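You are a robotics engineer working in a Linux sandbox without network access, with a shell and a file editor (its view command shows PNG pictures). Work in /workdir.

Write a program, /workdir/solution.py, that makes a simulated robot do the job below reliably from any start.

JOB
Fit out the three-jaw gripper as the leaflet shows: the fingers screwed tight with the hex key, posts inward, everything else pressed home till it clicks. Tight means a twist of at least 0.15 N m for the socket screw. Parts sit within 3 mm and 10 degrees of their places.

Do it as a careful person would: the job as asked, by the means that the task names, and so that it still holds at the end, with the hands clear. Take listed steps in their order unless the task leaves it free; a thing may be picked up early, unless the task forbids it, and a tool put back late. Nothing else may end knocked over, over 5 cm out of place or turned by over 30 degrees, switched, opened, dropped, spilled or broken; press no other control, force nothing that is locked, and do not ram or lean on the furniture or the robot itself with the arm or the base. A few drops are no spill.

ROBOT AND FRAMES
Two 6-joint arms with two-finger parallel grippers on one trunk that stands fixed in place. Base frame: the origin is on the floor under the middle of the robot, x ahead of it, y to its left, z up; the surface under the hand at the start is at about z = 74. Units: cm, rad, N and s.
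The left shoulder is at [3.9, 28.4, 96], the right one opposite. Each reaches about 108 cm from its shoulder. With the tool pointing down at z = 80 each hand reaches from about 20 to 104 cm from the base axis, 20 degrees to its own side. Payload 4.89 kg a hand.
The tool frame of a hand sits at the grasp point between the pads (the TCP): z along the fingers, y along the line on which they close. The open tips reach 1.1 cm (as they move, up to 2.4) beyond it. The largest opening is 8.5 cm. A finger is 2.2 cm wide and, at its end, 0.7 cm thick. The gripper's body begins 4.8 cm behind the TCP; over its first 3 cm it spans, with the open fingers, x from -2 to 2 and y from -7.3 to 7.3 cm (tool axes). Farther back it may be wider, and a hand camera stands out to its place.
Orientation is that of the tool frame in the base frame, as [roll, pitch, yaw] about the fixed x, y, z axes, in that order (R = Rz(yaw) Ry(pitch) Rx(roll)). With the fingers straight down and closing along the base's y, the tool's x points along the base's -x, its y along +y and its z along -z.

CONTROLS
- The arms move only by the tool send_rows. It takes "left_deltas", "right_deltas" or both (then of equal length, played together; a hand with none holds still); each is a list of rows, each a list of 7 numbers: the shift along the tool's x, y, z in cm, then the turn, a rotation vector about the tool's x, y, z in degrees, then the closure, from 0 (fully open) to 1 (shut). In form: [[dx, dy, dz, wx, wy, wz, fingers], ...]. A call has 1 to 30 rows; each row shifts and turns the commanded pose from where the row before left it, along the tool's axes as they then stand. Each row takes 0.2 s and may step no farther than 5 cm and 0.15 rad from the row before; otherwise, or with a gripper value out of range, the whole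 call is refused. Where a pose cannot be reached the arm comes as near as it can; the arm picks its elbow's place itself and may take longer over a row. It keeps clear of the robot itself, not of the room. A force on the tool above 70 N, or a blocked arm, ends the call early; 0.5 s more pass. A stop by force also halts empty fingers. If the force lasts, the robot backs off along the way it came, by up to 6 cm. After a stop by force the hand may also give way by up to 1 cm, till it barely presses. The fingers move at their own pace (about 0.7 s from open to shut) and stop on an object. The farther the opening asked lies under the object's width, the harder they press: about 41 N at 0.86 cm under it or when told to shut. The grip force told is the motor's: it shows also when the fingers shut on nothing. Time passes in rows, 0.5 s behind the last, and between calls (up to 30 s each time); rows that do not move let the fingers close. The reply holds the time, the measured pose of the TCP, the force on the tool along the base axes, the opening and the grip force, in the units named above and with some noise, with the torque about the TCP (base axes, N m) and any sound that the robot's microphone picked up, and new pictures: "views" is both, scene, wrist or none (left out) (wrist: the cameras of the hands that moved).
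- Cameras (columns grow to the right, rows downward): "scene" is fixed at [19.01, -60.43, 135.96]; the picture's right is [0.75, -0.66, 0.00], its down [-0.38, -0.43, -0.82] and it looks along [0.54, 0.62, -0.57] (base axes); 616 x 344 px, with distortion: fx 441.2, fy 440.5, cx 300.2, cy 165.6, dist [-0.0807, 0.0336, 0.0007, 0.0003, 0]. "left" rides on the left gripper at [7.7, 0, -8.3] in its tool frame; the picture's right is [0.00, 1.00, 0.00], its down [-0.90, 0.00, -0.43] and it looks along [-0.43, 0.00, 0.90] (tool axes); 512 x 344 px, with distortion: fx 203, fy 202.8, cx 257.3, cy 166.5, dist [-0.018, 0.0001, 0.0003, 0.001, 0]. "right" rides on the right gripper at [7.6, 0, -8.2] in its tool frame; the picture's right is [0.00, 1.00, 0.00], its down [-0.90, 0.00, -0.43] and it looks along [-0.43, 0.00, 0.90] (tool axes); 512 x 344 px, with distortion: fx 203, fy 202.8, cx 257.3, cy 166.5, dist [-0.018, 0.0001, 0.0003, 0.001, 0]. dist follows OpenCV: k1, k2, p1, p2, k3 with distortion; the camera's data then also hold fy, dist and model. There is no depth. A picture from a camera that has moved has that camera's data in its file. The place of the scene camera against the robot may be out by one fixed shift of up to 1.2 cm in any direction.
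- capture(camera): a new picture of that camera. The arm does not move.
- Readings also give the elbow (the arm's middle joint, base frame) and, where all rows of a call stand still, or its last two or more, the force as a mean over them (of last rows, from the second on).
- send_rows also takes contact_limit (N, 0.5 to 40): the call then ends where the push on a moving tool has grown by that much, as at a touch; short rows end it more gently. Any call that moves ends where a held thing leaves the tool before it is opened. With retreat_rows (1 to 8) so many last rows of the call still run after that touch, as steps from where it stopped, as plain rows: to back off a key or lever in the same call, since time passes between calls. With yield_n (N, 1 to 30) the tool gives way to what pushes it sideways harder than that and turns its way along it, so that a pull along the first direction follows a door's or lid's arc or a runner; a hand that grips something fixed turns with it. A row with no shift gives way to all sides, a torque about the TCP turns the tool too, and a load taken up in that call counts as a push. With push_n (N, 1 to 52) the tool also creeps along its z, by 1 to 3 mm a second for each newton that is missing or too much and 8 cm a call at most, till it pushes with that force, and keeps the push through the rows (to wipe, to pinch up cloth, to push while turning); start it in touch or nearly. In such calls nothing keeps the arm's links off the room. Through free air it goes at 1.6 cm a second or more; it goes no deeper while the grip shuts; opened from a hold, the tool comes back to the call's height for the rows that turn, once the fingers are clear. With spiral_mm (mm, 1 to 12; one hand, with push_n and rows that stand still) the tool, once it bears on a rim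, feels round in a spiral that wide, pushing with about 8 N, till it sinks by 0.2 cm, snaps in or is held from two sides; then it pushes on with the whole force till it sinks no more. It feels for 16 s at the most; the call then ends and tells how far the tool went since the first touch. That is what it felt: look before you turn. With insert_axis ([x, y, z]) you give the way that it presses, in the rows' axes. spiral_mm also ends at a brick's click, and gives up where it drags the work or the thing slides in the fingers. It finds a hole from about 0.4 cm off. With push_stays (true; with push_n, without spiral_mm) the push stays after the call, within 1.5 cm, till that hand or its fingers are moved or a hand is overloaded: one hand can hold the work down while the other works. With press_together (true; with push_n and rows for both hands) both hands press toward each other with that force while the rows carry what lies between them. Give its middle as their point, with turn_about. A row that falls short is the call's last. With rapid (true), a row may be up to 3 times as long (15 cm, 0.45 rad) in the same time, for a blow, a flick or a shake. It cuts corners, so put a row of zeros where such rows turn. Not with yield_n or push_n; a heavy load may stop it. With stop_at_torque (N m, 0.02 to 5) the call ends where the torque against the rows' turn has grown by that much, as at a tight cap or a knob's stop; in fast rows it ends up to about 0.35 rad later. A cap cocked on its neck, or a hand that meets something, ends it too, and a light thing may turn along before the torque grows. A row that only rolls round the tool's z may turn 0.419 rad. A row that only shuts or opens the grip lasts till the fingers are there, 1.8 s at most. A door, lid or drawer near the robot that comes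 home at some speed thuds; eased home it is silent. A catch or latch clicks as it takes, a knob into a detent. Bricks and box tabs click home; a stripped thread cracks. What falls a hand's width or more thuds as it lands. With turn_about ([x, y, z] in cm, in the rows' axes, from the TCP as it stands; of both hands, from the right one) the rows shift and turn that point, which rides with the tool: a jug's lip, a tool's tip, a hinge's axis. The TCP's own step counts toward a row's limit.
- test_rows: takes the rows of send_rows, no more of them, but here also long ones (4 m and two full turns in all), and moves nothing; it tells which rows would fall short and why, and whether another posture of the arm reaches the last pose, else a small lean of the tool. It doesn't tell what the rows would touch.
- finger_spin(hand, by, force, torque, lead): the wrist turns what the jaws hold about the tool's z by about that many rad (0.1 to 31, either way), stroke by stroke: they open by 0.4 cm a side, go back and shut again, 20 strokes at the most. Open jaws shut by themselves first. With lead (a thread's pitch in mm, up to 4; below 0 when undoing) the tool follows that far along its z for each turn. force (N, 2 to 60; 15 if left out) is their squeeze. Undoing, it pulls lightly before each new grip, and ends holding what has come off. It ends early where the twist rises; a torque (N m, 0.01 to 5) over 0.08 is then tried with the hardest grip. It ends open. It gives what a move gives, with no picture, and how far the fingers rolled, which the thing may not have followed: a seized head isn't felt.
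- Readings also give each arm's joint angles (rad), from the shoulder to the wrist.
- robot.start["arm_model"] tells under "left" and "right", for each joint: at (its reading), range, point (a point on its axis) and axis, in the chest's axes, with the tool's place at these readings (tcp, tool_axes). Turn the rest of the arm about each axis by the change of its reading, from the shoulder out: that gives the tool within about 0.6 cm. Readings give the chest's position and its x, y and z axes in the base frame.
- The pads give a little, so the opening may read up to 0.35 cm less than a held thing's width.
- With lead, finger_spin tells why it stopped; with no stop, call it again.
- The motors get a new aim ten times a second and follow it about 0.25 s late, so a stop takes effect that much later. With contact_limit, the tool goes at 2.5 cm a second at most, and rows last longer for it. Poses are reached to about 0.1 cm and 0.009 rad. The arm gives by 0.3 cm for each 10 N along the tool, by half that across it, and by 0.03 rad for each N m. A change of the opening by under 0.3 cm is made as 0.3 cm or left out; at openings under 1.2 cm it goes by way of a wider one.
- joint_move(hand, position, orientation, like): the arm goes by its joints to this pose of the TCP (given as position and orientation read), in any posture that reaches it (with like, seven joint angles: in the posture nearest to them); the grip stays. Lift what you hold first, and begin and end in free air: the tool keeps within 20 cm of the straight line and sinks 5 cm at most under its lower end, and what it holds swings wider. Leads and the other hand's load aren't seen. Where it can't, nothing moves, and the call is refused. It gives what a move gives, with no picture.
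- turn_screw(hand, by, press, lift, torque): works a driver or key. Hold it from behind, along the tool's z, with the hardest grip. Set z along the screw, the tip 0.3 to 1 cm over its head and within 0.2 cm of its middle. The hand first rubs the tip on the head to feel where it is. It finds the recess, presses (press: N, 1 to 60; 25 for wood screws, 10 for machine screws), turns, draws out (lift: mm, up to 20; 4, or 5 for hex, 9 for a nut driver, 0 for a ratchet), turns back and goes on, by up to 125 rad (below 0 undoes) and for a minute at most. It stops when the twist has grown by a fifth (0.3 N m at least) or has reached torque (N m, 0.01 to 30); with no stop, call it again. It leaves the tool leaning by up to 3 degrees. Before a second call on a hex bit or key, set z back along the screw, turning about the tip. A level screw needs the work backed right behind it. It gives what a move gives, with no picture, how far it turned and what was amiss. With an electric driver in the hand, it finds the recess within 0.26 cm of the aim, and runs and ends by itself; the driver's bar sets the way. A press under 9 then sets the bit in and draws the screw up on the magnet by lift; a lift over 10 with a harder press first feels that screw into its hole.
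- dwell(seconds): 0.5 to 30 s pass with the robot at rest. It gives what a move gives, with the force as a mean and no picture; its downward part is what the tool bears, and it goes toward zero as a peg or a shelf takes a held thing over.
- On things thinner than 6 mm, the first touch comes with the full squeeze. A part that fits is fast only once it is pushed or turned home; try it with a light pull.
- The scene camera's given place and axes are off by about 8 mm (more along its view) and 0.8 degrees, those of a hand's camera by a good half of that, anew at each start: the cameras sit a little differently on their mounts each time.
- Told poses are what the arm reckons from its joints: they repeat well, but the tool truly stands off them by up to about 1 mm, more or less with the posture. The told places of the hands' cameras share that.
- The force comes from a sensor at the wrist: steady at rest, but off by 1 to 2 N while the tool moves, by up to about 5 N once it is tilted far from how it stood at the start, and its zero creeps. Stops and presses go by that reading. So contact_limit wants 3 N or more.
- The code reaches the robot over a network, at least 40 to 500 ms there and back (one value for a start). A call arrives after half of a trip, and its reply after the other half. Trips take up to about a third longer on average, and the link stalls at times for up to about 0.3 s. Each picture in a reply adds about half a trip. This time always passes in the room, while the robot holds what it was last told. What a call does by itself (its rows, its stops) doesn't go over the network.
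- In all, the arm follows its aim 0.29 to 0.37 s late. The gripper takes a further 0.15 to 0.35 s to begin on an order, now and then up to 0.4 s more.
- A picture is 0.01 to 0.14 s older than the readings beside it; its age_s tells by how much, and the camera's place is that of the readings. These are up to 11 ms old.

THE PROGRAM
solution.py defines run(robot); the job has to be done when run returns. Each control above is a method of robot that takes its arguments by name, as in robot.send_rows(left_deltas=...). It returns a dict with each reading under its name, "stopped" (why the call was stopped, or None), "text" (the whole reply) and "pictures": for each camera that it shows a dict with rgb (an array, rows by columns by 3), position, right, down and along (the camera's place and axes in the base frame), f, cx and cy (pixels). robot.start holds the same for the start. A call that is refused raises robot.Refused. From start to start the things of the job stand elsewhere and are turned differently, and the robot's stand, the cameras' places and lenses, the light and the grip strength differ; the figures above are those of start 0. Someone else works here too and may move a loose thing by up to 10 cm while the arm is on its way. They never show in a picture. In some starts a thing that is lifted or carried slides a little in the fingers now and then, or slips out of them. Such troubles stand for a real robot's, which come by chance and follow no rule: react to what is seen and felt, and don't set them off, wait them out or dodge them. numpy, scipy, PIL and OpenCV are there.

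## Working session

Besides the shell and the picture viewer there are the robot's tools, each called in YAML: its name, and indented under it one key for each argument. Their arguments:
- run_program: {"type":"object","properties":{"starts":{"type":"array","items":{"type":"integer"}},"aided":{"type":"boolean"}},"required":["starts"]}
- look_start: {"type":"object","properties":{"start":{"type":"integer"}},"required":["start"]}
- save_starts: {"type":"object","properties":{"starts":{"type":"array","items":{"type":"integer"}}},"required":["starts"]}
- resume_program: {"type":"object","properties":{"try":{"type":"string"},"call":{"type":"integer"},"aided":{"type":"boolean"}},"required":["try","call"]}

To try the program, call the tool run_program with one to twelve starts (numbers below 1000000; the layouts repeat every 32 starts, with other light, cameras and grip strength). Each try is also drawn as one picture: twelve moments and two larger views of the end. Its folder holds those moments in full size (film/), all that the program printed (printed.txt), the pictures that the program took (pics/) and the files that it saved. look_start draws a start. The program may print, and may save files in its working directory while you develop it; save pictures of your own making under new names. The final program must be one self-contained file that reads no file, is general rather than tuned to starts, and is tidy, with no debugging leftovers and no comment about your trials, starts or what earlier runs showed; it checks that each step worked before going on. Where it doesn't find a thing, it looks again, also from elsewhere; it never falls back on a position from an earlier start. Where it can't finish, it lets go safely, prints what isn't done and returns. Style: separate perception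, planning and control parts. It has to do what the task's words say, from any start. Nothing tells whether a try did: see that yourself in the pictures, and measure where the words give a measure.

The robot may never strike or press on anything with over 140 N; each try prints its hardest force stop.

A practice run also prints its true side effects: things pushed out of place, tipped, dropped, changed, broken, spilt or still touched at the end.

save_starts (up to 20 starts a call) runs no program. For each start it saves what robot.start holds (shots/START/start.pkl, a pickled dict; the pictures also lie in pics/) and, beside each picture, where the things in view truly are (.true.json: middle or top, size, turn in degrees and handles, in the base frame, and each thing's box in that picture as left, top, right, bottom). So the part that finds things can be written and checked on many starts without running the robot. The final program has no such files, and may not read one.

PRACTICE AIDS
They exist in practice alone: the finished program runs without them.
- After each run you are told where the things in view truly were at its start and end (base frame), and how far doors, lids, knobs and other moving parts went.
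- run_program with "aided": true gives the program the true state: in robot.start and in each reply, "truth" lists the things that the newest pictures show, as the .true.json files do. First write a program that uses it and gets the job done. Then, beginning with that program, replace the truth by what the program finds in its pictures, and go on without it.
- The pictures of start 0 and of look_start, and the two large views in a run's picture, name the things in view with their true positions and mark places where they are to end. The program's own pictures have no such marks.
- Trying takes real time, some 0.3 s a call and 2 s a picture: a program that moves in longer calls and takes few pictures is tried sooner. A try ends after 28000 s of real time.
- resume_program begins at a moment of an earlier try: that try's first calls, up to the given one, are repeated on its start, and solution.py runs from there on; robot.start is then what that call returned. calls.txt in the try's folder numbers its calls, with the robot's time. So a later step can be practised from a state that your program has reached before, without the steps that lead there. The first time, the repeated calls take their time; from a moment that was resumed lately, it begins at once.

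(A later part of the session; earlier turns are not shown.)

View /workdir/v/pins.png

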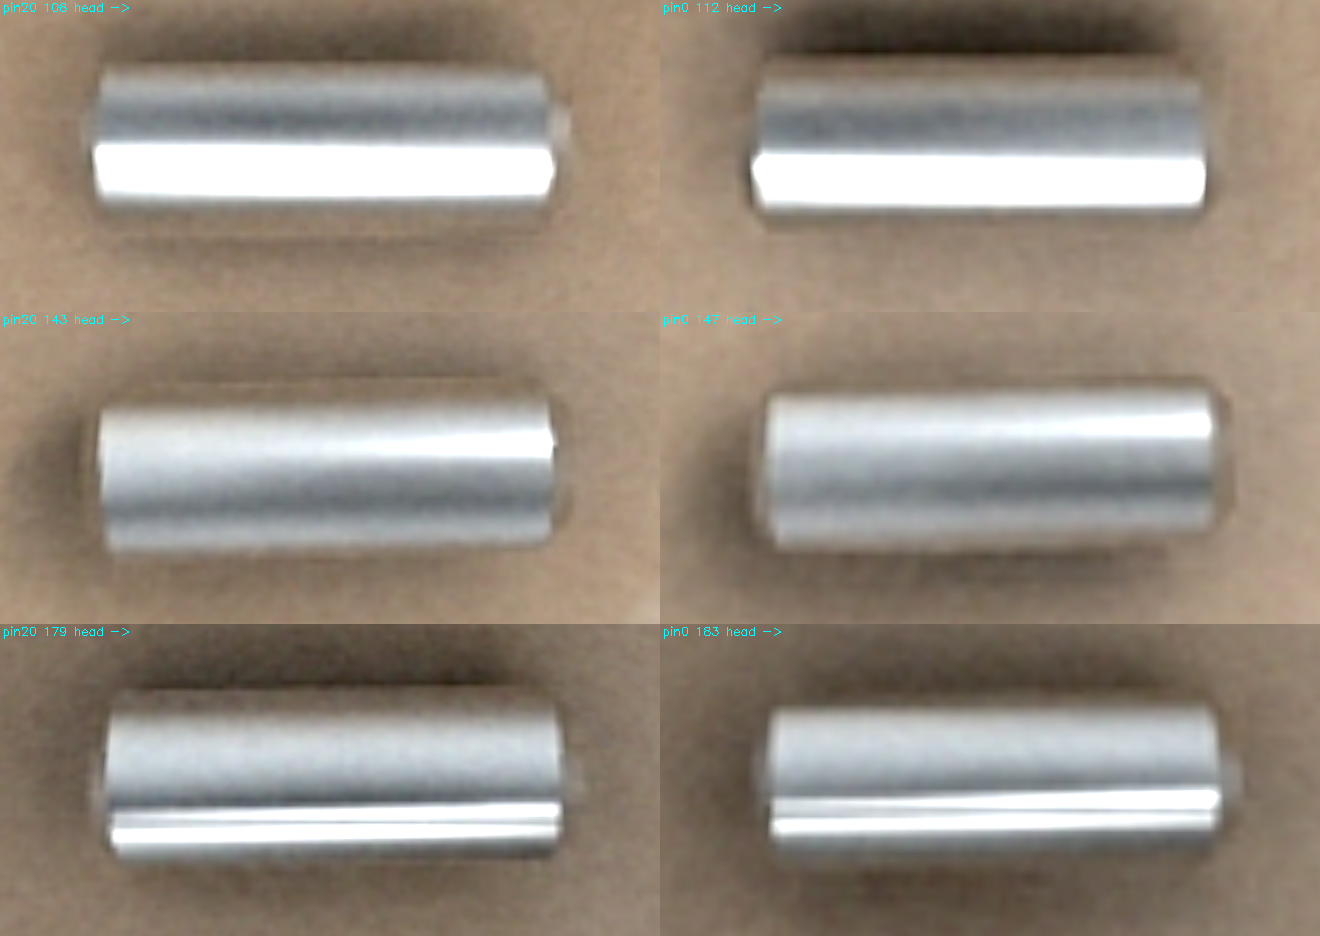

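```bash
cd /workdir && for r in 012 013 014; do echo "=== $r"; cut -c1-330 runs/${r}_start27/log.txt | head -48; done
```

```text
=== 012
 r p [49.51, -8.24, 95.07] e [0.03, 0.04, -0.08] 0.28 F [0.8, -0.5, -0.7] gap 2.0 37.3 t 147.0
 r p [49.51, -8.25, 94.72] e [0.03, 0.03, -0.03] 0.33 F [0.9, -0.7, -0.5] gap 2.0 36.5 t 148.2
touch150 r p [49.5, -8.34, 94.45] e [0.02, -0.06, 0.9] 0.33 F [1.3, 0.5, 0.4] gap 2.0 36.8 t 149.7
    >> ['stopped in row 3 (right hand): touch; ']
 r p [49.5, -8.26, 94.71] e [0.02, 0.02, -0.04] 0.43 F [0.2, -0.1, -0.3] gap 2.0 36.5 t 150.9
touch143 r p [49.4, -8.25, 94.47] e [-0.08, 0.03, 0.92] 0.43 F [1.2, 0.4, 0.5] gap 2.0 36.6 t 152.6
    >> ['stopped in row 4 (right hand): touch; ']
 r p [49.53, -8.27, 94.76] e [0.05, 0.01, 0.01] 0.23 F [0.4, 0.5, 0.1] gap 2.0 36.9 t 153.7
touch136 r p [49.59, -8.27, 94.35] e [0.11, 0.01, 0.8] 0.29 F [0.8, 0.0, 0.7] gap 2.0 36.9 t 155.5
    >> ['stopped in row 5 (right hand): touch; ']
 r p [49.41, -8.33, 94.69] e [-0.07, -0.05, -0.06] 0.36 F [0.1, 0.5, -1.5] gap 2.0 36.5 t 156.7
touch129 r p [49.42, -8.32, 94.44] e [-0.06, -0.04, 0.89] 0.36 F [0.1, 0.3, 0.4] gap 2.0 36.5 t 158.2
    >> ['stopped in row 4 (right hand): touch; ']
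 r p [49.49, -8.23, 94.75] e [0.01, 0.05, 0.0] 0.56 F [-0.1, -0.4, -1.1] gap 2.0 37.2 t 159.4
touch122 r p [49.55, -8.38, 94.23] e [0.07, -0.1, 0.68] 0.5 F [0.8, -0.2, -2.3] gap 2.0 36.7 t 161.3
    >> ['stopped in row 5 (right hand): touch; ']
 r p [49.39, -8.22, 94.86] e [-0.09, 0.06, 0.11] 0.64 F [0.2, 0.4, -0.6] gap 2.0 37.1 t 162.4
touch115 r p [49.41, -8.22, 94.46] e [-0.07, 0.06, 0.91] 0.59 F [0.1, 0.2, 0.6] gap 2.0 36.8 t 164.1
    >> ['stopped in row 4 (right hand): touch; ']
 r p [49.51, -8.23, 94.76] e [0.03, 0.05, 0.01] 0.5 F [0.6, 0.3, -0.7] gap 2.0 36.8 t 165.2
touch108 r p [49.54, -8.32, 94.21] e [0.06, -0.04, 0.66] 0.3 F [0.4, 1.0, -1.6] gap 2.0 36.5 t 167.0
    >> ['stopped in row 5 (right hand): touch; ']
 r p [49.47, -8.29, 94.89] e [-0.01, -0.01, 0.14] 0.25 F [0.5, 1.1, -1.6] gap 2.0 36.9 t 168.2
touch101 r p [49.43, -8.31, 94.45] e [-0.05, -0.03, 0.9] 0.31 F [-0.2, -0.1, 1.6] gap 2.0 36.7 t 169.8
    >> ['stopped in row 4 (right hand): touch; ']
 r p [49.44, -8.2, 94.76] e [-0.04, 0.08, 0.01] 0.36 F [0.6, 0.1, -0.6] gap 2.0 36.7 t 171.0
touch94 r p [49.44, -8.19, 94.46] e [-0.04, 0.09, 0.91] 0.36 F [0.0, 0.0, 0.6] gap 2.0 37.3 t 172.6
    >> ['stopped in row 4 (right hand): touch; ']
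  truth socket screw [49.5, -8.3, 82.7] 143.0 0
  truth tee-handle hex key [49.4, -8.1, 89.1] 94.0 0
roll0.01 r p [49.46, -8.18, 94.46] e [0.0, 0.0, 0.0] 0.0 F [-0.7, -0.6, 9.1] gap 2.0 36.5 t 174.6
   T [-0.12, 0.19, 0.02]
  truth socket screw [49.5, -8.3, 82.7] 143.0 0
  truth tee-handle hex key [49.4, -8.1, 89.1] 94.0 0
roll270 r p [49.54, -8.27, 94.38] e [0.0, 0.0, 0.0] 0.0 F [-0.2, 0.5, 5.2] gap 2.0 36.8 t 178.5
    >> ['right hand out of reach, approached as far as the arm can: row 11 (row 11: joint 6 at its end (1 is at the shoulder); short by 0.0 cm and 0.035 rad)']
   T [-0.06, 0.05, 0.02]
  truth socket screw [49.4, -8.3, 82.6] -89.0 0
  truth tee-handle hex key [49.5, -8.4, 89.1] -152.0 1
=== 013
 r p [49.64, -8.36, 95.16] e [0.04, -0.03, -0.04] 0.28 F [0.8, -0.4, -0.9] gap 2.0 37.3 t 147.0
 r p [49.63, -8.37, 94.92] e [0.03, -0.04, -0.08] 0.33 F [0.9, -0.8, -0.6] gap 2.0 36.5 t 148.2
touch150 r p [49.64, -8.36, 94.45] e [0.04, -0.03, 0.85] 0.33 F [0.4, 1.0, 1.2] gap 2.0 36.8 t 150.0
    >> ['stopped in row 5 (right hand): touch; ']
 r p [49.63, -8.37, 95.02] e [0.04, -0.02, 0.02] 0.37 F [0.4, -0.3, -1.6] gap 2.0 36.5 t 151.4
touch138 r p [49.58, -8.31, 94.34] e [-0.01, 0.04, 0.74] 0.33 F [0.2, 0.6, 0.7] gap 2.0 36.7 t 153.4
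    >> ['stopped in row 6 (right hand): touch; ']
 r p [49.58, -8.38, 95.0] e [0.01, -0.01, 0.0] 0.32 F [0.7, -0.1, -0.8] gap 2.0 36.2 t 154.7
touch126 r p [49.56, -8.33, 94.34] e [-0.01, 0.04, 0.74] 0.39 F [0.2, 1.4, 0.8] gap 2.0 37.1 t 156.9
    >> ['stopped in row 7 (right hand): touch; ']
 r p [49.55, -8.37, 95.02] e [0.0, 0.01, 0.02] 0.44 F [0.5, 1.0, -1.6] gap 2.0 36.4 t 158.2
touch114 r p [49.53, -8.35, 93.97] e [-0.02, 0.03, 0.37] 0.44 F [0.0, 0.1, 0.9] gap 2.0 36.9 t 160.7
    >> ['stopped in row 8 (right hand): touch; ']
  truth socket screw [49.4, -8.3, 82.7] 145.0 0
  truth tee-handle hex key [49.5, -8.3, 88.7] 114.0 0
roll114to113.99 r p [49.54, -8.35, 93.96] e [-0.01, 0.03, -0.01] 0.38 F [-1.0, -1.2, 7.0] gap 2.0 37.4 t 162.3
   T [0.01, 0.13, 0.04]
roll114to98 r p [49.57, -8.34, 93.96] e [0.05, 0.05, 0.0] 0.28 F [-1.7, -0.8, 9.2] gap 2.0 36.6 t 163.7
   T [-0.09, 0.12, 0.02]
  truth socket screw [49.4, -8.3, 82.7] 128.0 0
  truth tee-handle hex key [49.5, -8.3, 88.6] 98.0 1
roll98to130 r p [49.63, -8.32, 93.95] e [0.05, 0.04, -0.01] 0.27 F [-1.7, -0.4, 10.3] gap 2.0 36.8 t 165.8
   T [-0.04, 0.07, 0.01]
  truth socket screw [49.5, -8.3, 82.7] 160.0 0
  truth tee-handle hex key [49.5, -8.3, 88.7] 130.0 0
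roll130to-86 r p [49.5, -8.16, 93.89] e [0.01, -0.01, -0.06] 0.29 F [-2.4, -2.6, 6.2] gap 2.0 36.8 t 172.6
   T [-0.27, 0.22, 0.02]
  truth socket screw [49.5, -8.3, 82.6] -54.0 0
  truth tee-handle hex key [49.5, -8.3, 88.6] -86.0 0
=== 014
 r p [49.61, -8.34, 95.15] e [0.01, -0.07, -0.05] 0.28 F [0.2, -0.2, -0.7] gap 2.0 37.3 t 147.6
touch r p [49.57, -8.27, 93.96] e [-0.03, 0.0, 0.36] 0.27 F [0.5, 1.3, 0.5] gap 2.0 36.5 t 150.2
    >> ['stopped in row 8 (right hand): touch; ']
fwd yaw -125.0 [49.51, -8.17, 93.86] F [-2.2, 0.1, 1.1] T [0.07, 0.26, 0.02] 2.0 154.2  None
back yaw 175.0 [49.55, -8.26, 93.85] F [-0.1, -1.0, 2.0] T [0.12, 0.14, 0.02] 2.0 159.4 stopped in row 20 (right hand): the force on the tool changed by as much as was asked; the commanded pose now lies on the row's line, as far along as the tool got None
fwd yaw -125.2 [49.47, -8.16, 93.76] F [-1.4, 0.3, 4.3] T [0.01, 0.24, 0.02] 2.0 163.3  None
back yaw 175.0 [49.6, -8.26, 93.75] F [-0.2, 0.5, 0.7] T [-0.1, 0.16, 0.02] 2.0 168.5 stopped in row 20 (right hand): the force on the tool changed by as much as was asked; the commanded pose now lies on the row's line, as far along as the tool got None
fwd yaw -125.3 [49.56, -8.19, 93.65] F [-1.8, 0.0, 4.2] T [-0.14, 0.24, 0.02] 2.0 172.5  None
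back yaw 174.8 [49.56, -8.32, 93.64] F [-0.3, 0.2, 0.5] T [0.04, 0.03, 0.02] 2.0 177.6 stopped in row 20 (right hand): the force on the tool changed by as much as was asked; the commanded pose now lies on the row's line, as far along as the tool got None
fwd yaw -125.3 [49.51, -8.16, 93.55] F [-1.8, 0.5, 3.7] T [-0.06, 0.23, 0.02] 2.0 181.7  None
back yaw -125.5 [49.55, -8.18, 93.56] F [0.2, -0.1, 0.0] T [-0.01, 0.04, 0.03] 2.0 183.1 stopped in row 2 (right hand): the force on the tool changed by as much as was asked; the commanded pose now lies on the row's line, as far along as the tool got None
fwd yaw -151.5 [49.58, -8.19, 93.55] F [0.5, 0.2, 3.4] T [-0.2, 0.0, 0.02] 2.0 184.5  None
back yaw -151.4 [49.58, -8.21, 93.58] F [-0.3, 0.4, 0.8] T [-0.07, -0.09, 0.02] 2.0 185.8 stopped in row 2 (right hand): the force on the tool changed by as much as was asked; the commanded pose now lies on the row's line, as far along as the tool got None
fwd yaw -151.4 [49.59, -8.21, 93.58] F [0.0, 0.4, -0.1] T [-0.11, -0.08, 0.02] 2.0 186.9  None
back yaw 148.6 [49.61, -8.31, 93.54] F [-0.3, 0.0, 0.9] T [-0.07, -0.09, 0.03] 2.0 192.3 stopped in row 20 (right hand): the force on the tool changed by as much as was asked; the commanded pose now lies on the row's line, as far along as the tool got None
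fwd yaw -151.5 [49.58, -8.19, 93.42] F [0.1, -0.1, 2.3] T [-0.09, 0.06, 0.02] 2.0 196.3  None
back yaw 148.5 [49.61, -8.31, 93.43] F [1.0, 0.2, 0.0] T [-0.05, 0.08, 0.02] 2.0 201.4 stopped in row 20 (right hand): the force on the tool changed by as much as was asked; the commanded pose now lies on the row's line, as far along as the tool got None
fwd yaw -151.6 [49.62, -8.21, 93.32] F [0.1, -0.7, 3.3] T [-0.01, 0.04, 0.02] 2.0 205.5  None
back yaw 148.3 [49.57, -8.32, 93.34] F [1.0, 0.2, 0.8] T [-0.03, -0.01, 0.02] 2.0 210.7 stopped in row 20 (right hand): the force on the tool changed by as much as was asked; the commanded pose now lies on the row's line, as far along as the tool got None
fwd yaw -151.6 [49.57, -8.19, 93.22] F [0.3, -0.1, 3.9] T [-0.07, -0.03, 0.02] 2.0 214.8  None
back yaw -151.8 [49.54, -8.2, 93.22] F [0.9, 0.0, 0.2] T [0.01, 0.05, 0.02] 2.0 216.1 stopped in row 2 (right hand): the force on the tool changed by as much as was asked; the commanded pose now lies on the row's line, as far along as the tool got None
fwd yaw -151.8 [49.55, -8.2, 93.22] F [0.8, 0.0, 0.7] T [0.02, 0.08, 0.02] 2.0 217.3  None
back yaw 147.9 [49.6, -8.31, 93.23] F [0.9, 0.3, 1.1] T [-0.08, 0.05, 0.02] 2.0 222.6 stopped in row 20 (right hand): the force on the tool changed by as much as was asked; the commanded pose now lies on the row's line, as far along as the tool got None
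fwd yaw 107.1 [49.48, -8.35, 93.21] F [1.2, 0.1, 0.7] T [0.03, 0.04, -0.16] 2.0 224.2 stopped in row 4 (right hand): the torque grew by the amount asked; the commanded pose is now the measured one None
  truth socket screw [49.5, -8.3, 81.9] 129.0 0
slow yaw 103.5 [49.47, -8.35, 93.21] F [0.5, 0.1, -0.3] T [-0.04, 0.07, 0.02] 2.0 226.0  None
slow yaw 99.6 [49.47, -8.35, 93.21] F [0.3, 0.0, 0.2] T [0.0, 0.05, 0.02] 2.0 227.3  None
slow yaw 95.7 [49.46, -8.35, 93.21] F [0.2, 0.1, 0.4] T [-0.02, 0.05, 0.01] 2.0 228.6  None
slow yaw 91.7 [49.46, -8.35, 93.21] F [0.3, 0.4, 0.1] T [-0.08, 0.06, 0.03] 2.0 230.0  None
slow yaw 87.9 [49.45, -8.36, 93.21] F [0.3, -0.2, -0.2] T [0.06, 0.03, 0.42] 2.0 231.5  None
slow yaw 83.7 [49.44, -8.36, 93.21] F [-0.3, 0.1, 1.7] T [-0.2, -0.06, 0.48] 2.0 232.9  None
slow yaw 79.7 [49.44, -8.36, 93.21] F [0.8, -0.3, 0.0] T [-0.2, 0.05, 0.51] 2.0 234.2  None
  truth socket screw [49.5, -8.3, 81.9] 119.0 0
```

```bash
cd /workdir && head -20 runs/009_start27/log.txt | cut -c1-200; tail -45 runs/014_start27/solution.py; sed -n '283,329p' runs/019_start3/log.txt | cut -c1-220 | grep -A1 "spiral\|contact_limit': 4\|TRUE mounted"
```

```text
 l p [50.16, 20.06, 97.93] e [0.16, 0.06, -0.07] 0.31 F [0.6, -0.1, 0.7] gap 8.53 0.1 t 224.7
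close l p [64.11, 30.58, 77.57] e [0.11, -0.37, 9.28] 9.32 F [-0.3, -0.4, -0.2] gap 8.53 0.2 t 229.2
    >> ['the left forearm leant on something, up to 47 N', 'stops so far: 1', 'stopped in row 18 (left hand): the arm was blocked (forearm on something outside); the commanded pose is now the measured
 l p [64.12, 30.56, 82.65] e [0.01, -0.02, -8.92] 0.32 F [-0.3, 0.3, 0.4] gap 8.53 0.1 t 230.8
    >> ['the left forearm leant on something, up to 30 N', 'stops so far: 2', 'stopped in row 4 (left hand): the arm was blocked; the commanded pose is now the measured one']
 l p [44.95, 20.02, 98.04] e [-0.05, 0.02, 0.04] 0.34 F [0.1, -0.6, 0.0] gap 8.53 0.1 t 234.1
    >> ['the left forearm leant on something, up to 7 N', 'stops so far: 2']
close l p [31.08, 5.39, 75.54] e [-0.04, -0.06, 6.95] 0.41 F [1.6, 0.7, 5.4] gap 8.53 0.9 t 237.5
    >> ['stops so far: 3, the hardest at 70 N', 'stopped in row 13 (left hand): the force on the tool passed its limit at 70 N (the readings are from after the stop); the commanded pose is now the mea
 l p [31.0, 5.46, 89.48] e [-0.08, 0.07, -0.06] 0.31 F [0.6, 0.3, 0.6] gap 8.53 0.0 t 239.4
    >> ['stops so far: 3, the hardest at 70 N']
 l p [44.87, 20.11, 98.02] e [-0.13, 0.11, 0.02] 0.25 F [0.0, -0.3, 0.0] gap 8.53 0.0 t 241.5
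    >> ['stops so far: 3, the hardest at 70 N']
a l p [57.28, 9.1, 80.03] e [-0.02, 0.0, 0.03] 0.27 F [0.6, -0.3, 1.0] gap 2.23 0.1 t 243.9
    >> ['stops so far: 3, the hardest at 70 N']
 l p [57.26, 9.16, 76.52] e [-0.04, 0.06, 0.02] 0.27 F [0.5, 0.1, 0.7] gap 2.23 0.1 t 245.8
    >> ['stops so far: 3, the hardest at 70 N']
jaw l p [57.26, 9.15, 76.53] e [-0.04, 0.05, 0.03] 0.27 F [0.5, 0.0, 0.6] gap 0.99 36.7 t 247.3
    >> ['stops so far: 3, the hardest at 70 N']
 l p [37.92, 14.11, 76.9] e [-0.08, 0.11, -0.1] 0.27 F [0.2, 0.1, 0.3] gap 0.99 37.1 t 250.9
        T=M+zB*1.8; cam=T-QA[:,2]*14
        Qi=QA
        sx=1 if QA[:,0]@zB>0 else -1
        c.move({A:[(pA-QA[:,2]*7,QA)]}); c.jaw(A,8.5)
        c.move({A:[(T-QA@(CAMP+CAMA*13),QA)]},views='wrist',tag='inspect')
    c.move({A:[(pA-QA[:,2]*10,QA),([40,35*SIDE[A],100],tool())]},tag='park')
    return B
FX=np.array([52.5,-3.0,0])

def sync(c,h): c.cmd[h]=(c.pose(h)[0],c.cmd[h][1])
def top_press(c,h,top,Q,forces=(10,20,35)):
    c.go(h,top+UP*(2.4+0.6),Q,tag='over top'); c.jaw(h,0)
    c.rel(h,[0,0,-1.5],step=0.15,contact_limit=3,tag='touch top')
    for f in forces: c.move({h:[c.cmd[h]]*4},push_n=f,tag=f'top{f}')
    c.rel(h,[0,0,4],Q=Q,views='wrist',tag='off'); sync(c,h)
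def insert(c,B,hole,tip,name,yaw=0,forces=(8,15,25,35),gap=3):
    Q=tool(yaw)
    c.move({B:[(hole+UP*(tip+6),Q),(hole+UP*(tip+0.5),Q)]},views='wrist',tag='over'); c.truth(name,hole)
    c.rel(B,[0,0,-3.0],step=0.15,contact_limit=4,tag='probe')
    log('depth',hole[2]+tip-c.pose(B)[0][2])
    for f in forces:
        c.move({B:[c.cmd[B]]*4},push_n=f,tag=f'push{f}'); log('depth',round(hole[2]+tip-c.pose(B)[0][2],2))
    c.jaw(B,gap); c.rel(B,[0,0,4],Q=Q,views='wrist');c.truth(name,hole); sync(c,B)
def run(robot):
    c=Ctl(robot); h='right'; sh=np.array([49.48,-8.26,0]); off=np.array([-0.12,0,0])
    try:
        def at(yaw,z): return (sh+UP*z-tool(yaw)@off,tool(yaw))
        def rows(rr,tag,**kw):
            c.last=robot.send_rows(right_deltas=[r+[1] for r in rr],turn_about=off.tolist()[:2]+[10.3],**kw); c.cmd[h]=c.pose(h)
            R=c.pose(h)[1]; y=np.degrees(np.arctan2(-R[1,0],-R[0,0]))
            log(tag,'yaw',round(y,1),c.last['right_position'],'F',c.last['right_wrist_force'],'T',c.last['right_torque'],c.last['right_finger_gap'],c.last['clock'],(c.last['stopped'] or '')[:200],c.last.get('heard')); return y
        def state():
            c.snap(h); c.truth('screw',sh)
        c.move({h:[at(80,95.2),at(175,95.2)]})
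        c.go(h,*at(175,93.6),step=0.2,contact_limit=5,tag='touch')
        for i in range(12):
            y=rows([[0,0,0,0,0,300/13]]*13,'fwd',stop_at_torque=0.08,push_n=4)
            if c.last['stopped']: break
            rows([[0,0,-0.9,0,0,0],[0]*6]+[[0,0,0,0,0,-300/13]]*13+[[0]*6]+[[0,0,0.3,0,0,0]]*4,'back',contact_limit=4)
        state()
        for i in range(14):
            rows([[0,0,0,0,0,2]]*2,'slow')
            if abs(c.last['right_torque'][2])>0.5: break
        state()
    finally: c.save()
#228  t=606.3 {'contact_limit': 4} | l[12] [55.25, 5.89, 84.99] lean[0.2, -0.1] yaw120.1 F[-0.1, -0.5, -0.5] Tz0.02 g2.0/34.1 
      >> stopped in row 7 (left hand): the force on the tool changed by as much as was asked; the commanded pose now lies on the row's line, as far along as the tool got
#229  t=613.9 {'push_n': 8, 'spiral_mm': 4} | l[4] [55.13, 5.98, 83.97] lean[0.0, -0.4] yaw120.2 F[0.4, -1.2, 0.5] Tz0.0 g2.0/34.8 
      >> the left tool went since the first touch: [-0.12, 0.08, 0.01] / stopped in row 4 (left hand): it sank and bears again, or is held from two sides; the commanded pose is now the measured one
--
TRUE mounted finger [-2.2  3.9  9.7] err [ 0.09 -0.01 -0.  ] yaw 120.0 tilt 0
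===== finger
--
#240  t=643.8 {'contact_limit': 4} | r[11] [38.53, -5.32, 76.64] lean[-19.4, 30.4] yaw32.7 F[1.2, -2.2, 1.0] Tz-0.19 g2.0/34.5 
      >> stopped in row 10 (right hand): the force on the tool changed by as much as was asked; the commanded pose now lies on the row's line, as far along as the tool got
--
#250  t=667.9 {'contact_limit': 4} | r[12] [55.3, -1.85, 85.09] lean[0.1, -0.0] yaw-119.8 F[0.6, -0.7, 0.9] Tz-0.01 g2.0/34.7 
      >> stopped in row 8 (right hand): the force on the tool changed by as much as was asked; the commanded pose now lies on the row's line, as far along as the tool got
#251  t=670.9 {'push_n': 8, 'spiral_mm': 4} | r[4] [55.28, -1.97, 83.92] lean[-0.1, -0.2] yaw-119.8 F[0.9, -0.3, 2.7] Tz-0.02 g2.0/35.1 
      >> the right tool went since the first touch: [-0.01, -0.05, -1.1] / stopped in row 4 (right hand): it sank and bears again, or is held from two sides; the commanded pose is now the measured one
--
TRUE mounted finger [-2.2 -3.9  9.7] err [ 0.  -0.1 -0. ] yaw -120.0 tilt 0
```

```bash
cd /workdir && grep -n -i "turn_screw\|recess\|key" runs/011_start27/log.txt | cut -c1-420; tail -12 runs/011_start27/log.txt | cut -c1-420; grep -n "turn_screw" -B14 -A8 runs/011_start27/solution.py | cut -c1-200; grep -h "turn_screw" runs/01[0-2]_start27/calls.txt | cut -c1-300
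```

```text
5:  truth tee-handle hex key [49.4, -8.2, 89.1] 150.0 0
9:  truth tee-handle hex key [49.4, -8.2, 89.1] 130.0 1
13:  truth tee-handle hex key [49.5, -8.2, 89.1] 110.0 1
17:  truth tee-handle hex key [49.5, -8.2, 89.1] 90.0 1
21:  truth tee-handle hex key [49.5, -8.2, 89.1] 70.0 0
25:  truth tee-handle hex key [49.6, -8.3, 89.1] 0.0 0
29:  truth tee-handle hex key [49.6, -8.4, 89.1] -70.0 1
33:  truth tee-handle hex key [49.5, -8.4, 89.0] -140.0 1
roll70 r p [49.51, -8.33, 94.39] e [0.0, 0.0, 0.0] 0.0 F [-0.6, -0.1, 5.2] gap 2.0 36.9 t 160.9
   T [0.0, 0.12, 0.01]
  truth socket screw [49.4, -8.3, 82.6] 2.0 0
  truth tee-handle hex key [49.6, -8.3, 89.1] 0.0 0
roll70 r p [49.5, -8.31, 94.36] e [0.0, 0.0, 0.0] 0.0 F [0.2, -0.2, 4.1] gap 2.0 36.9 t 163.7
   T [-0.11, -0.1, 0.01]
  truth socket screw [49.4, -8.3, 82.6] -62.0 0
  truth tee-handle hex key [49.6, -8.4, 89.1] -70.0 1
roll70 r p [49.51, -8.3, 94.34] e [0.0, 0.0, 0.0] 0.0 F [-0.5, -0.8, 4.7] gap 2.0 36.8 t 166.5
   T [-0.15, 0.09, 0.03]
  truth socket screw [49.5, -8.3, 82.6] -127.0 0
  truth tee-handle hex key [49.5, -8.4, 89.0] -140.0 1
65 205.3 s turn_screw
```

```bash
cd /workdir && tail -22 runs/010_start27/log.txt | cut -c1-520; grep -n "turn_screw" -B14 -A8 runs/010_start27/solution.py | cut -c1-200; tail -8 runs/010_start27/calls.txt
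```

```text
probe r p [49.47, -8.26, 85.23] e [0.02, 0.02, 0.83] 0.15 F [0.8, 0.0, 0.9] gap 1.28 37.3 t 122.3
    >> ['stopped in row 17 (right hand): touch; ']
depth 1.6699999999999875
push4 r p [49.47, -8.26, 85.23] e [0.0, 0.0, 0.0] 0.0 F [-0.2, -0.7, 4.7] gap 1.28 36.8 t 124.1
depth 1.67
jaw r p [49.47, -8.26, 85.23] e [0.0, 0.0, 0.0] 0.0 F [0.4, 0.3, 0.1] gap 2.64 0.0 t 126.1
 r p [49.44, -8.23, 89.1] e [-0.03, 0.03, -0.13] 0.4 F [-0.1, 0.2, -0.9] gap 2.64 0.0 t 127.2
  truth socket screw [49.4, -8.3, 82.7] 145.0 0
 r p [49.45, -8.25, 99.03] e [0.01, -0.02, -0.07] 0.4 F [0.3, -0.2, -0.5] gap 2.64 0.1 t 128.9
above key r p [56.27, -39.8, 90.8] e [-0.13, 0.0, 0.0] 0.54 F [0.4, 0.3, 0.1] gap 4.03 0.0 t 132.6
 r p [56.25, -39.85, 84.79] e [-0.15, -0.05, -0.01] 0.54 F [0.9, 0.7, 0.0] gap 4.03 0.2 t 134.5
jaw r p [56.26, -39.85, 84.81] e [-0.14, -0.05, 0.01] 0.45 F [1.2, 1.2, 0.1] gap 2.0 36.6 t 136.3
 r p [56.34, -39.85, 100.77] e [-0.06, -0.05, -0.03] 0.51 F [0.7, 0.1, -1.1] gap 2.0 36.5 t 139.0
  truth key holder [56.4, -39.8, 76.2] -125.0 0
key over r p [49.45, -8.24, 95.29] e [0.0, 0.04, -0.01] 0.5 F [0.2, 0.1, -1.0] gap 2.0 37.0 t 142.1
  truth socket screw [49.4, -8.3, 82.7] 145.0 0
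  truth tee-handle hex key [49.5, -8.2, 90.0] 0.0 1
turn r p [49.52, -8.24, 94.24] e [0.07, 0.04, -1.06] 4.71 F [0.7, 0.2, 0.7] gap 2.0 36.6 t 205.3
    >> ['turned: 2.286', 'stopped: the bit has found no recess']
  truth socket screw [49.5, -8.3, 82.6] -125.0 0
  truth gripper finger [50.3, -6.9, 83.7] -119.0 0
  truth tee-handle hex key [49.5, -8.3, 88.9] 5.0 1
117-        h='right'; Q=tool(13); p=np.array([52.9,-21.1,76.55]); c.grip[h]=clo(3.6)
118-        c.move({B:[(c.cmd[B][0]+UP*8,tool()),([40,35,100],tool())],h:[(p+UP*14,Q),(p+UP*6,Q)]},views='wrist',tag='above finger')
119-        c.go(h,p,step=1.5); c.jaw(h,0,views='wrist')
120-        Q=tool(-120); tip=2.55
121-        c.move({h:[(p+UP*16,tool(13))]},views='wrist')
122-        insert(c,h,hole+UP*1.25,tip,'finger',yaw=-120,gap=3.4,forces=(5,10,20)); c.rel(h,[0,0,8])
123-        B=pick_hand(c,'left',[32.1,22.0],157,2.9,1.3,1.0,0.65,1.3,True)
124-        sh=FX+J@[6.1,0,82.6]; insert(c,B,sh,2.4+1.9,'screw',yaw=60,gap=2.6,forces=(4,))
125-        c.rel(B,[0,0,10])
126-        h='right'; Q=tool(-35); p=np.array([56.4,-39.8,84.8]); c.grip[h]=clo(4)
127-        c.move({h:[(p+UP*13,Q),(p+UP*6,Q)]},views='wrist',tag='above key'); c.go(h,p,step=1.5); c.jaw(h,0,views='wrist')
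128-        c.rel(h,[0,0,16],step=2,views='wrist'); c.truth('key',p)
129-        c.move({h:[(np.r_[sh[:2],101],tool()),(np.r_[sh[:2],84.4+10.3+0.6],tool())]},views='wrist',tag='key over'); c.truth('screw',sh); c.truth('hex key',sh)
130-        for i in range(2):
131:            c.last=robot.turn_screw(hand=h,by=60,press=10,lift=5,torque=0.3); c.show('turn',[h]); c.snap(h); c.truth('screw',sh); c.truth('finger',sh); c.truth('hex key',sh)
132-            break
133-    finally: c.save()
59 128.9 s send_rows
60 132.6 s send_rows
61 134.5 s send_rows
62 136.3 s send_rows
63 139.0 s send_rows
64 142.1 s send_rows
65 205.3 s turn_screw
66 205.6 s capture
```

```bash
cd /workdir && sed -n '32,47p;86,101p;119,132p;346,349p;444,461p;470,485p' runs/019_start3/log.txt | cut -c1-200 | sed 's/; the commanded.*//'
```

```text
#28  t=96.0 {} | r[12] [49.62, 4.32, 83.34] lean[-0.3, -0.2] yaw-15.2 F[0.3, 0.5, 1.0] Tz-0.02 g1.61/34.2 
#29  t=98.4 {'contact_limit': 4} | r[12] [49.65, 4.4, 82.33] lean[-0.1, -0.1] yaw-15.2 F[0.0, 0.3, 1.7] Tz-0.01 g1.61/35.0 
      >> stopped in row 8 (right hand): the force on the tool changed by as much as was asked
#30  t=109.0 {'push_n': 14, 'spiral_mm': 4} | r[4] [49.74, 4.54, 81.8] lean[-1.8, 0.8] yaw-15.4 F[-0.1, -0.6, 1.3] Tz-0.02 g1.61/34.3 
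      >> the right tool went since the first touch: [0.1, 0.14, -0.43] / stopped in row 4 (right hand): it sank and bears again, or is held from two sides
#31  t=110.5 {} | r[1] [49.74, 4.54, 81.8] lean[-1.8, 0.8] yaw-15.4 F[0.3, -0.3, 0.4] Tz-0.02 g2.79/0.1 
#32  t=112.1 {} | r[3] [49.86, 4.67, 85.76] lean[-1.7, 0.8] yaw-15.4 F[0.0, 0.3, 0.2] Tz-0.02 g2.79/0.0 
#33  t=113.2 {} | r[1] [49.63, 4.38, 84.62] lean[-1.8, 0.9] yaw-15.4 F[0.0, 0.2, 0.8] Tz0.0 g2.79/0.0 
#34  t=114.9 {} | r[1] [49.63, 4.37, 84.62] lean[-1.9, 0.9] yaw-15.4 F[-0.1, 0.1, 0.7] Tz0.01 g0.0/27.8 
#35  t=117.6 {'contact_limit': 4} | r[12] [49.64, 4.47, 83.32] lean[-1.8, 0.9] yaw-15.4 F[-0.6, -0.4, 2.0] Tz0.0 g0.0/28.5 
      >> stopped in row 9 (right hand): the force on the tool changed by as much as was asked
#36  t=119.3 {'push_n': 20} | r[4] [49.65, 4.49, 83.31] lean[-1.7, 0.8] yaw-15.3 F[-2.7, -1.2, 19.3] Tz0.01 g0.0/25.3 
#37  t=121.0 {'push_n': 34} | r[4] [49.6, 4.46, 82.88] lean[-1.8, 0.8] yaw-15.4 F[-5.5, -3.5, 26.1] Tz-0.01 g0.0/24.9 
      >> heard: snap
#38  t=122.6 {} | r[3] [49.63, 4.53, 85.78] lean[-1.8, 0.8] yaw-15.4 F[0.0, -0.1, 0.0] Tz-0.02 g0.0/27.9 
PRINT blue coupling proud 0.08 clicks 1
#70  t=216.5 {} | r[13] [49.6, -0.45, 83.34] lean[0.1, -0.1] yaw29.8 F[0.2, 0.6, 0.8] Tz-0.02 g1.61/34.8 
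#71  t=218.9 {'contact_limit': 4} | r[12] [49.66, -0.43, 82.27] lean[0.0, 0.0] yaw29.8 F[0.5, 0.4, 0.6] Tz-0.01 g1.61/35.2 
      >> stopped in row 8 (right hand): the force on the tool changed by as much as was asked
#72  t=229.5 {'push_n': 14, 'spiral_mm': 4} | r[4] [49.69, -0.29, 81.69] lean[-1.5, 0.5] yaw29.8 F[0.3, -0.3, 1.7] Tz0.01 g1.61/35.1 
      >> the right tool went since the first touch: [0.01, 0.14, -0.41] / stopped in row 4 (right hand): it sank and bears again, or is held from two sides
#73  t=231.3 {} | r[1] [49.69, -0.3, 81.69] lean[-1.5, 0.5] yaw29.8 F[-0.1, 0.0, 0.4] Tz-0.01 g2.75/0.1 
#74  t=232.8 {} | r[3] [49.74, -0.18, 85.69] lean[-1.5, 0.5] yaw29.8 F[-0.1, 0.4, -0.2] Tz-0.03 g2.79/0.1 
#75  t=233.9 {} | r[1] [49.65, -0.36, 84.56] lean[-1.5, 0.5] yaw29.8 F[0.6, -0.1, 0.8] Tz-0.03 g2.75/0.0 
#76  t=235.5 {} | r[1] [49.64, -0.36, 84.55] lean[-1.5, 0.5] yaw29.8 F[0.6, 0.0, 0.8] Tz-0.03 g0.0/28.5 
#77  t=238.0 {'contact_limit': 4} | r[11] [49.68, -0.39, 83.33] lean[-1.6, 0.5] yaw29.8 F[0.4, 0.2, 1.6] Tz-0.02 g0.0/27.9 
      >> stopped in row 9 (right hand): the force on the tool changed by as much as was asked
#78  t=239.8 {'push_n': 20} | r[4] [49.75, -0.36, 83.27] lean[-1.4, 0.4] yaw29.8 F[-2.3, -0.8, 18.3] Tz0.0 g0.0/24.9 
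#79  t=241.5 {'push_n': 34} | r[4] [49.74, -0.42, 82.86] lean[-1.4, 0.3] yaw29.8 F[-5.6, -3.4, 34.1] Tz0.01 g0.0/24.5 
      >> heard: snap
#80  t=243.1 {} | r[3] [49.68, -0.37, 85.45] lean[-1.6, 0.5] yaw29.8 F[0.6, 0.3, 0.0] Tz-0.03 g0.0/28.2 
PRINT red coupling proud 0.06 clicks 1
#94  t=282.6 {} | l[12] [57.45, 2.02, 86.67] lean[0.1, -0.3] yaw-29.9 F[-0.2, -0.6, -0.6] Tz0.01 g2.4/34.4 
#95  t=286.1 {'contact_limit': 4} | l[12] [57.46, 2.04, 84.67] lean[-0.0, -0.2] yaw-29.8 F[-0.3, -0.5, 1.4] Tz0.02 g2.4/35.1 
      >> stopped in row 12 (left hand): the force on the tool changed by as much as was asked
#96  t=287.6 {} | l[1] [57.46, 2.04, 84.67] lean[-0.0, -0.2] yaw-29.8 F[-0.1, -0.6, 0.6] Tz0.02 g3.61/0.1 
#97  t=289.2 {} | l[3] [57.48, 2.05, 88.62] lean[-0.0, -0.2] yaw-29.8 F[-0.2, -0.5, -0.5] Tz-0.01 g3.61/0.1 
#98  t=290.3 {} | l[1] [57.48, 2.05, 87.78] lean[-0.0, -0.2] yaw-29.8 F[-0.6, -0.6, 0.5] Tz0.01 g3.61/0.0 
#99  t=292.1 {} | l[1] [57.48, 2.05, 87.77] lean[-0.0, -0.2] yaw-29.8 F[-0.5, -0.6, 0.5] Tz0.01 g0.0/28.1 
#100  t=295.0 {'contact_limit': 4} | l[11] [57.51, 2.01, 86.05] lean[0.0, -0.1] yaw-29.8 F[0.1, -0.6, 1.4] Tz0.0 g0.0/28.7 
      >> stopped in row 11 (left hand): the force on the tool changed by as much as was asked
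#101  t=296.8 {'push_n': 20} | l[4] [57.49, 2.03, 85.94] lean[0.1, -0.2] yaw-29.8 F[-4.2, 1.9, 18.9] Tz0.0 g0.0/24.5 
      >> heard: snap
#102  t=298.5 {'push_n': 34} | l[4] [57.49, 2.03, 85.93] lean[0.1, -0.3] yaw-29.9 F[-7.5, 4.0, 34.0] Tz0.0 g0.0/24.6 
#103  t=300.0 {} | l[3] [57.49, 2.02, 88.43] lean[-0.0, -0.2] yaw-29.8 F[-0.1, -0.5, -0.6] Tz-0.01 g0.0/27.7 
PRINT pusher proud -0.07 clicks 1
#268  t=717.9 {} | r[11] [63.72, 1.91, 87.55] lean[-0.1, -0.1] yaw14.6 F[0.8, 0.4, 1.4] Tz-0.02 g1.28/34.6 
#269  t=721.1 {'contact_limit': 4} | r[12] [63.69, 1.93, 85.53] lean[0.6, -0.1] yaw14.6 F[0.2, 4.8, -1.1] Tz-0.01 g1.28/34.4 
      >> stopped in row 12 (right hand): the force on the tool changed by as much as was asked
#270  t=723.2 {} | r[1] [63.69, 1.94, 85.53] lean[0.5, 0.0] yaw14.6 F[0.5, -0.6, 1.3] Tz-0.02 g2.44/0.0 
#346  t=932.8 {} | l[1] [37.73, 11.55, 76.73] lean[-0.1, -0.1] yaw-29.9 F[-0.2, -0.7, 0.1] Tz0.03 g1.8/34.8 
#347  t=934.6 {} | l[4] [37.7, 11.67, 84.7] lean[-0.1, -0.1] yaw-29.9 F[-0.7, -0.6, -0.6] Tz0.01 g1.8/34.9 
#348  t=937.5 {} | l[10] [60.38, 2.04, 89.63] lean[-0.0, -0.1] yaw-23.1 F[-0.2, -0.8, 0.4] Tz0.03 g1.8/34.5 
#349  t=939.8 {'contact_limit': 4} | l[12] [60.35, 2.08, 88.54] lean[-0.0, -0.1] yaw-23.1 F[-0.2, -0.9, 0.3] Tz0.02 g1.8/34.5 
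      >> stopped in row 8 (left hand): the force on the tool changed by as much as was asked
#350  t=958.3 {'push_n': 14, 'spiral_mm': 4} | l[4] [60.54, 1.91, 87.39] lean[0.4, 0.1] yaw-23.6 F[-5.1, 3.6, 8.3] Tz0.02 g1.76/34.9 
      >> the left tool went since the first touch: [0.17, -0.15, -0.01]
#351  t=960.3 {} | l[1] [60.52, 1.91, 87.4] lean[0.4, 0.1] yaw-23.7 F[-0.3, -0.7, -0.3] Tz0.02 g2.97/0.0 
#352  t=961.8 {} | l[3] [60.65, 1.81, 91.04] lean[-0.4, -0.0] yaw-23.7 F[-0.4, -0.9, -0.6] Tz0.0 g2.97/0.1 
#353  t=963.0 {} | l[1] [60.38, 1.98, 90.95] lean[-0.4, -0.0] yaw-23.7 F[-0.1, -0.9, -0.5] Tz0.02 g2.97/0.1 
#354  t=964.9 {} | l[1] [60.38, 1.98, 90.96] lean[-0.4, -0.0] yaw-23.7 F[-0.1, -1.0, -0.5] Tz0.02 g0.0/28.0 
#355  t=968.4 {'contact_limit': 4} | l[12] [60.42, 1.95, 88.94] lean[-0.4, -0.0] yaw-23.7 F[-0.2, -0.8, 1.1] Tz0.03 g0.0/25.2 
      >> stopped in row 12 (left hand): the force on the tool changed by as much as was asked
#356  t=970.1 {'push_n': 20} | l[4] [60.4, 1.98, 88.79] lean[-0.3, -0.2] yaw-23.6 F[-4.6, 1.8, 19.4] Tz0.04 g0.0/24.4 
      >> heard: snap
#357  t=971.9 {'push_n': 34} | l[4] [60.4, 1.97, 88.77] lean[-0.3, -0.3] yaw-23.6 F[-7.7, 3.7, 34.0] Tz0.05 g0.0/25.1 
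#358  t=973.4 {} | l[3] [60.38, 1.99, 91.14] lean[-0.4, -0.1] yaw-23.7 F[-0.3, -0.8, -0.8] Tz0.01 g0.0/28.9 
PRINT pad proud -0.33 clicks 1
#364  t=986.5 {} | l[4] [68.32, 8.67, 84.79] lean[0.2, -0.1] yaw9.6 F[-0.8, -1.0, -0.4] Tz0.01 g1.8/34.7 
#365  t=989.3 {} | l[9] [56.11, 4.43, 89.56] lean[-0.0, 0.1] yaw-23.6 F[-0.1, -0.9, -0.1] Tz0.02 g1.8/35.1 
#366  t=991.6 {'contact_limit': 4} | l[12] [56.12, 4.44, 88.6] lean[0.0, 0.1] yaw-23.5 F[-0.6, -1.0, 0.7] Tz0.03 g1.8/34.5 
      >> stopped in row 8 (left hand): the force on the tool changed by as much as was asked
#367  t=995.4 {'push_n': 14, 'spiral_mm': 4} | l[4] [56.07, 4.44, 87.37] lean[-0.1, -0.3] yaw-23.5 F[-0.6, -0.9, 1.8] Tz0.03 g1.8/34.7 
      >> the left tool went since the first touch: [-0.05, 0.0, -1.22] / heard: snap / stopped in row 4 (left hand): it sank and bears again, or is held from two sides
#368  t=996.9 {} | l[1] [56.07, 4.44, 87.37] lean[-0.1, -0.1] yaw-23.5 F[-0.3, -0.9, 0.7] Tz0.03 g2.97/0.1 
#369  t=998.5 {} | l[3] [56.08, 4.42, 91.34] lean[-0.1, -0.3] yaw-23.5 F[-0.4, -1.0, -0.6] Tz0.02 g2.97/0.0 
#370  t=999.6 {} | l[1] [56.08, 4.43, 90.85] lean[-0.1, -0.1] yaw-23.5 F[-0.5, -1.0, -0.1] Tz0.01 g2.97/0.1 
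#371  t=1001.1 {} | l[1] [56.08, 4.43, 90.85] lean[-0.1, -0.1] yaw-23.5 F[-0.5, -1.2, 0.0] Tz0.02 g0.0/28.3 
#372  t=1004.3 {'contact_limit': 4} | l[11] [56.12, 4.4, 88.82] lean[-0.1, -0.1] yaw-23.5 F[-0.5, -0.8, 0.8] Tz0.04 g0.0/24.5 
      >> stopped in row 11 (left hand): the force on the tool changed by as much as was asked
#373  t=1006.1 {'push_n': 20} | l[4] [56.14, 4.36, 88.77] lean[-0.2, -0.4] yaw-23.5 F[-2.4, 0.0, 19.8] Tz0.06 g0.0/24.8 
#374  t=1007.8 {'push_n': 34} | l[4] [56.16, 4.32, 88.77] lean[-0.2, -0.4] yaw-23.5 F[-4.7, 0.5, 34.0] Tz0.05 g0.0/24.6 
#375  t=1009.4 {} | l[3] [56.08, 4.41, 91.2] lean[-0.1, -0.5] yaw-23.5 F[-0.2, -1.0, -0.6] Tz0.02 g0.0/28.6 
PRINT pad proud -0.33 clicks 1
```

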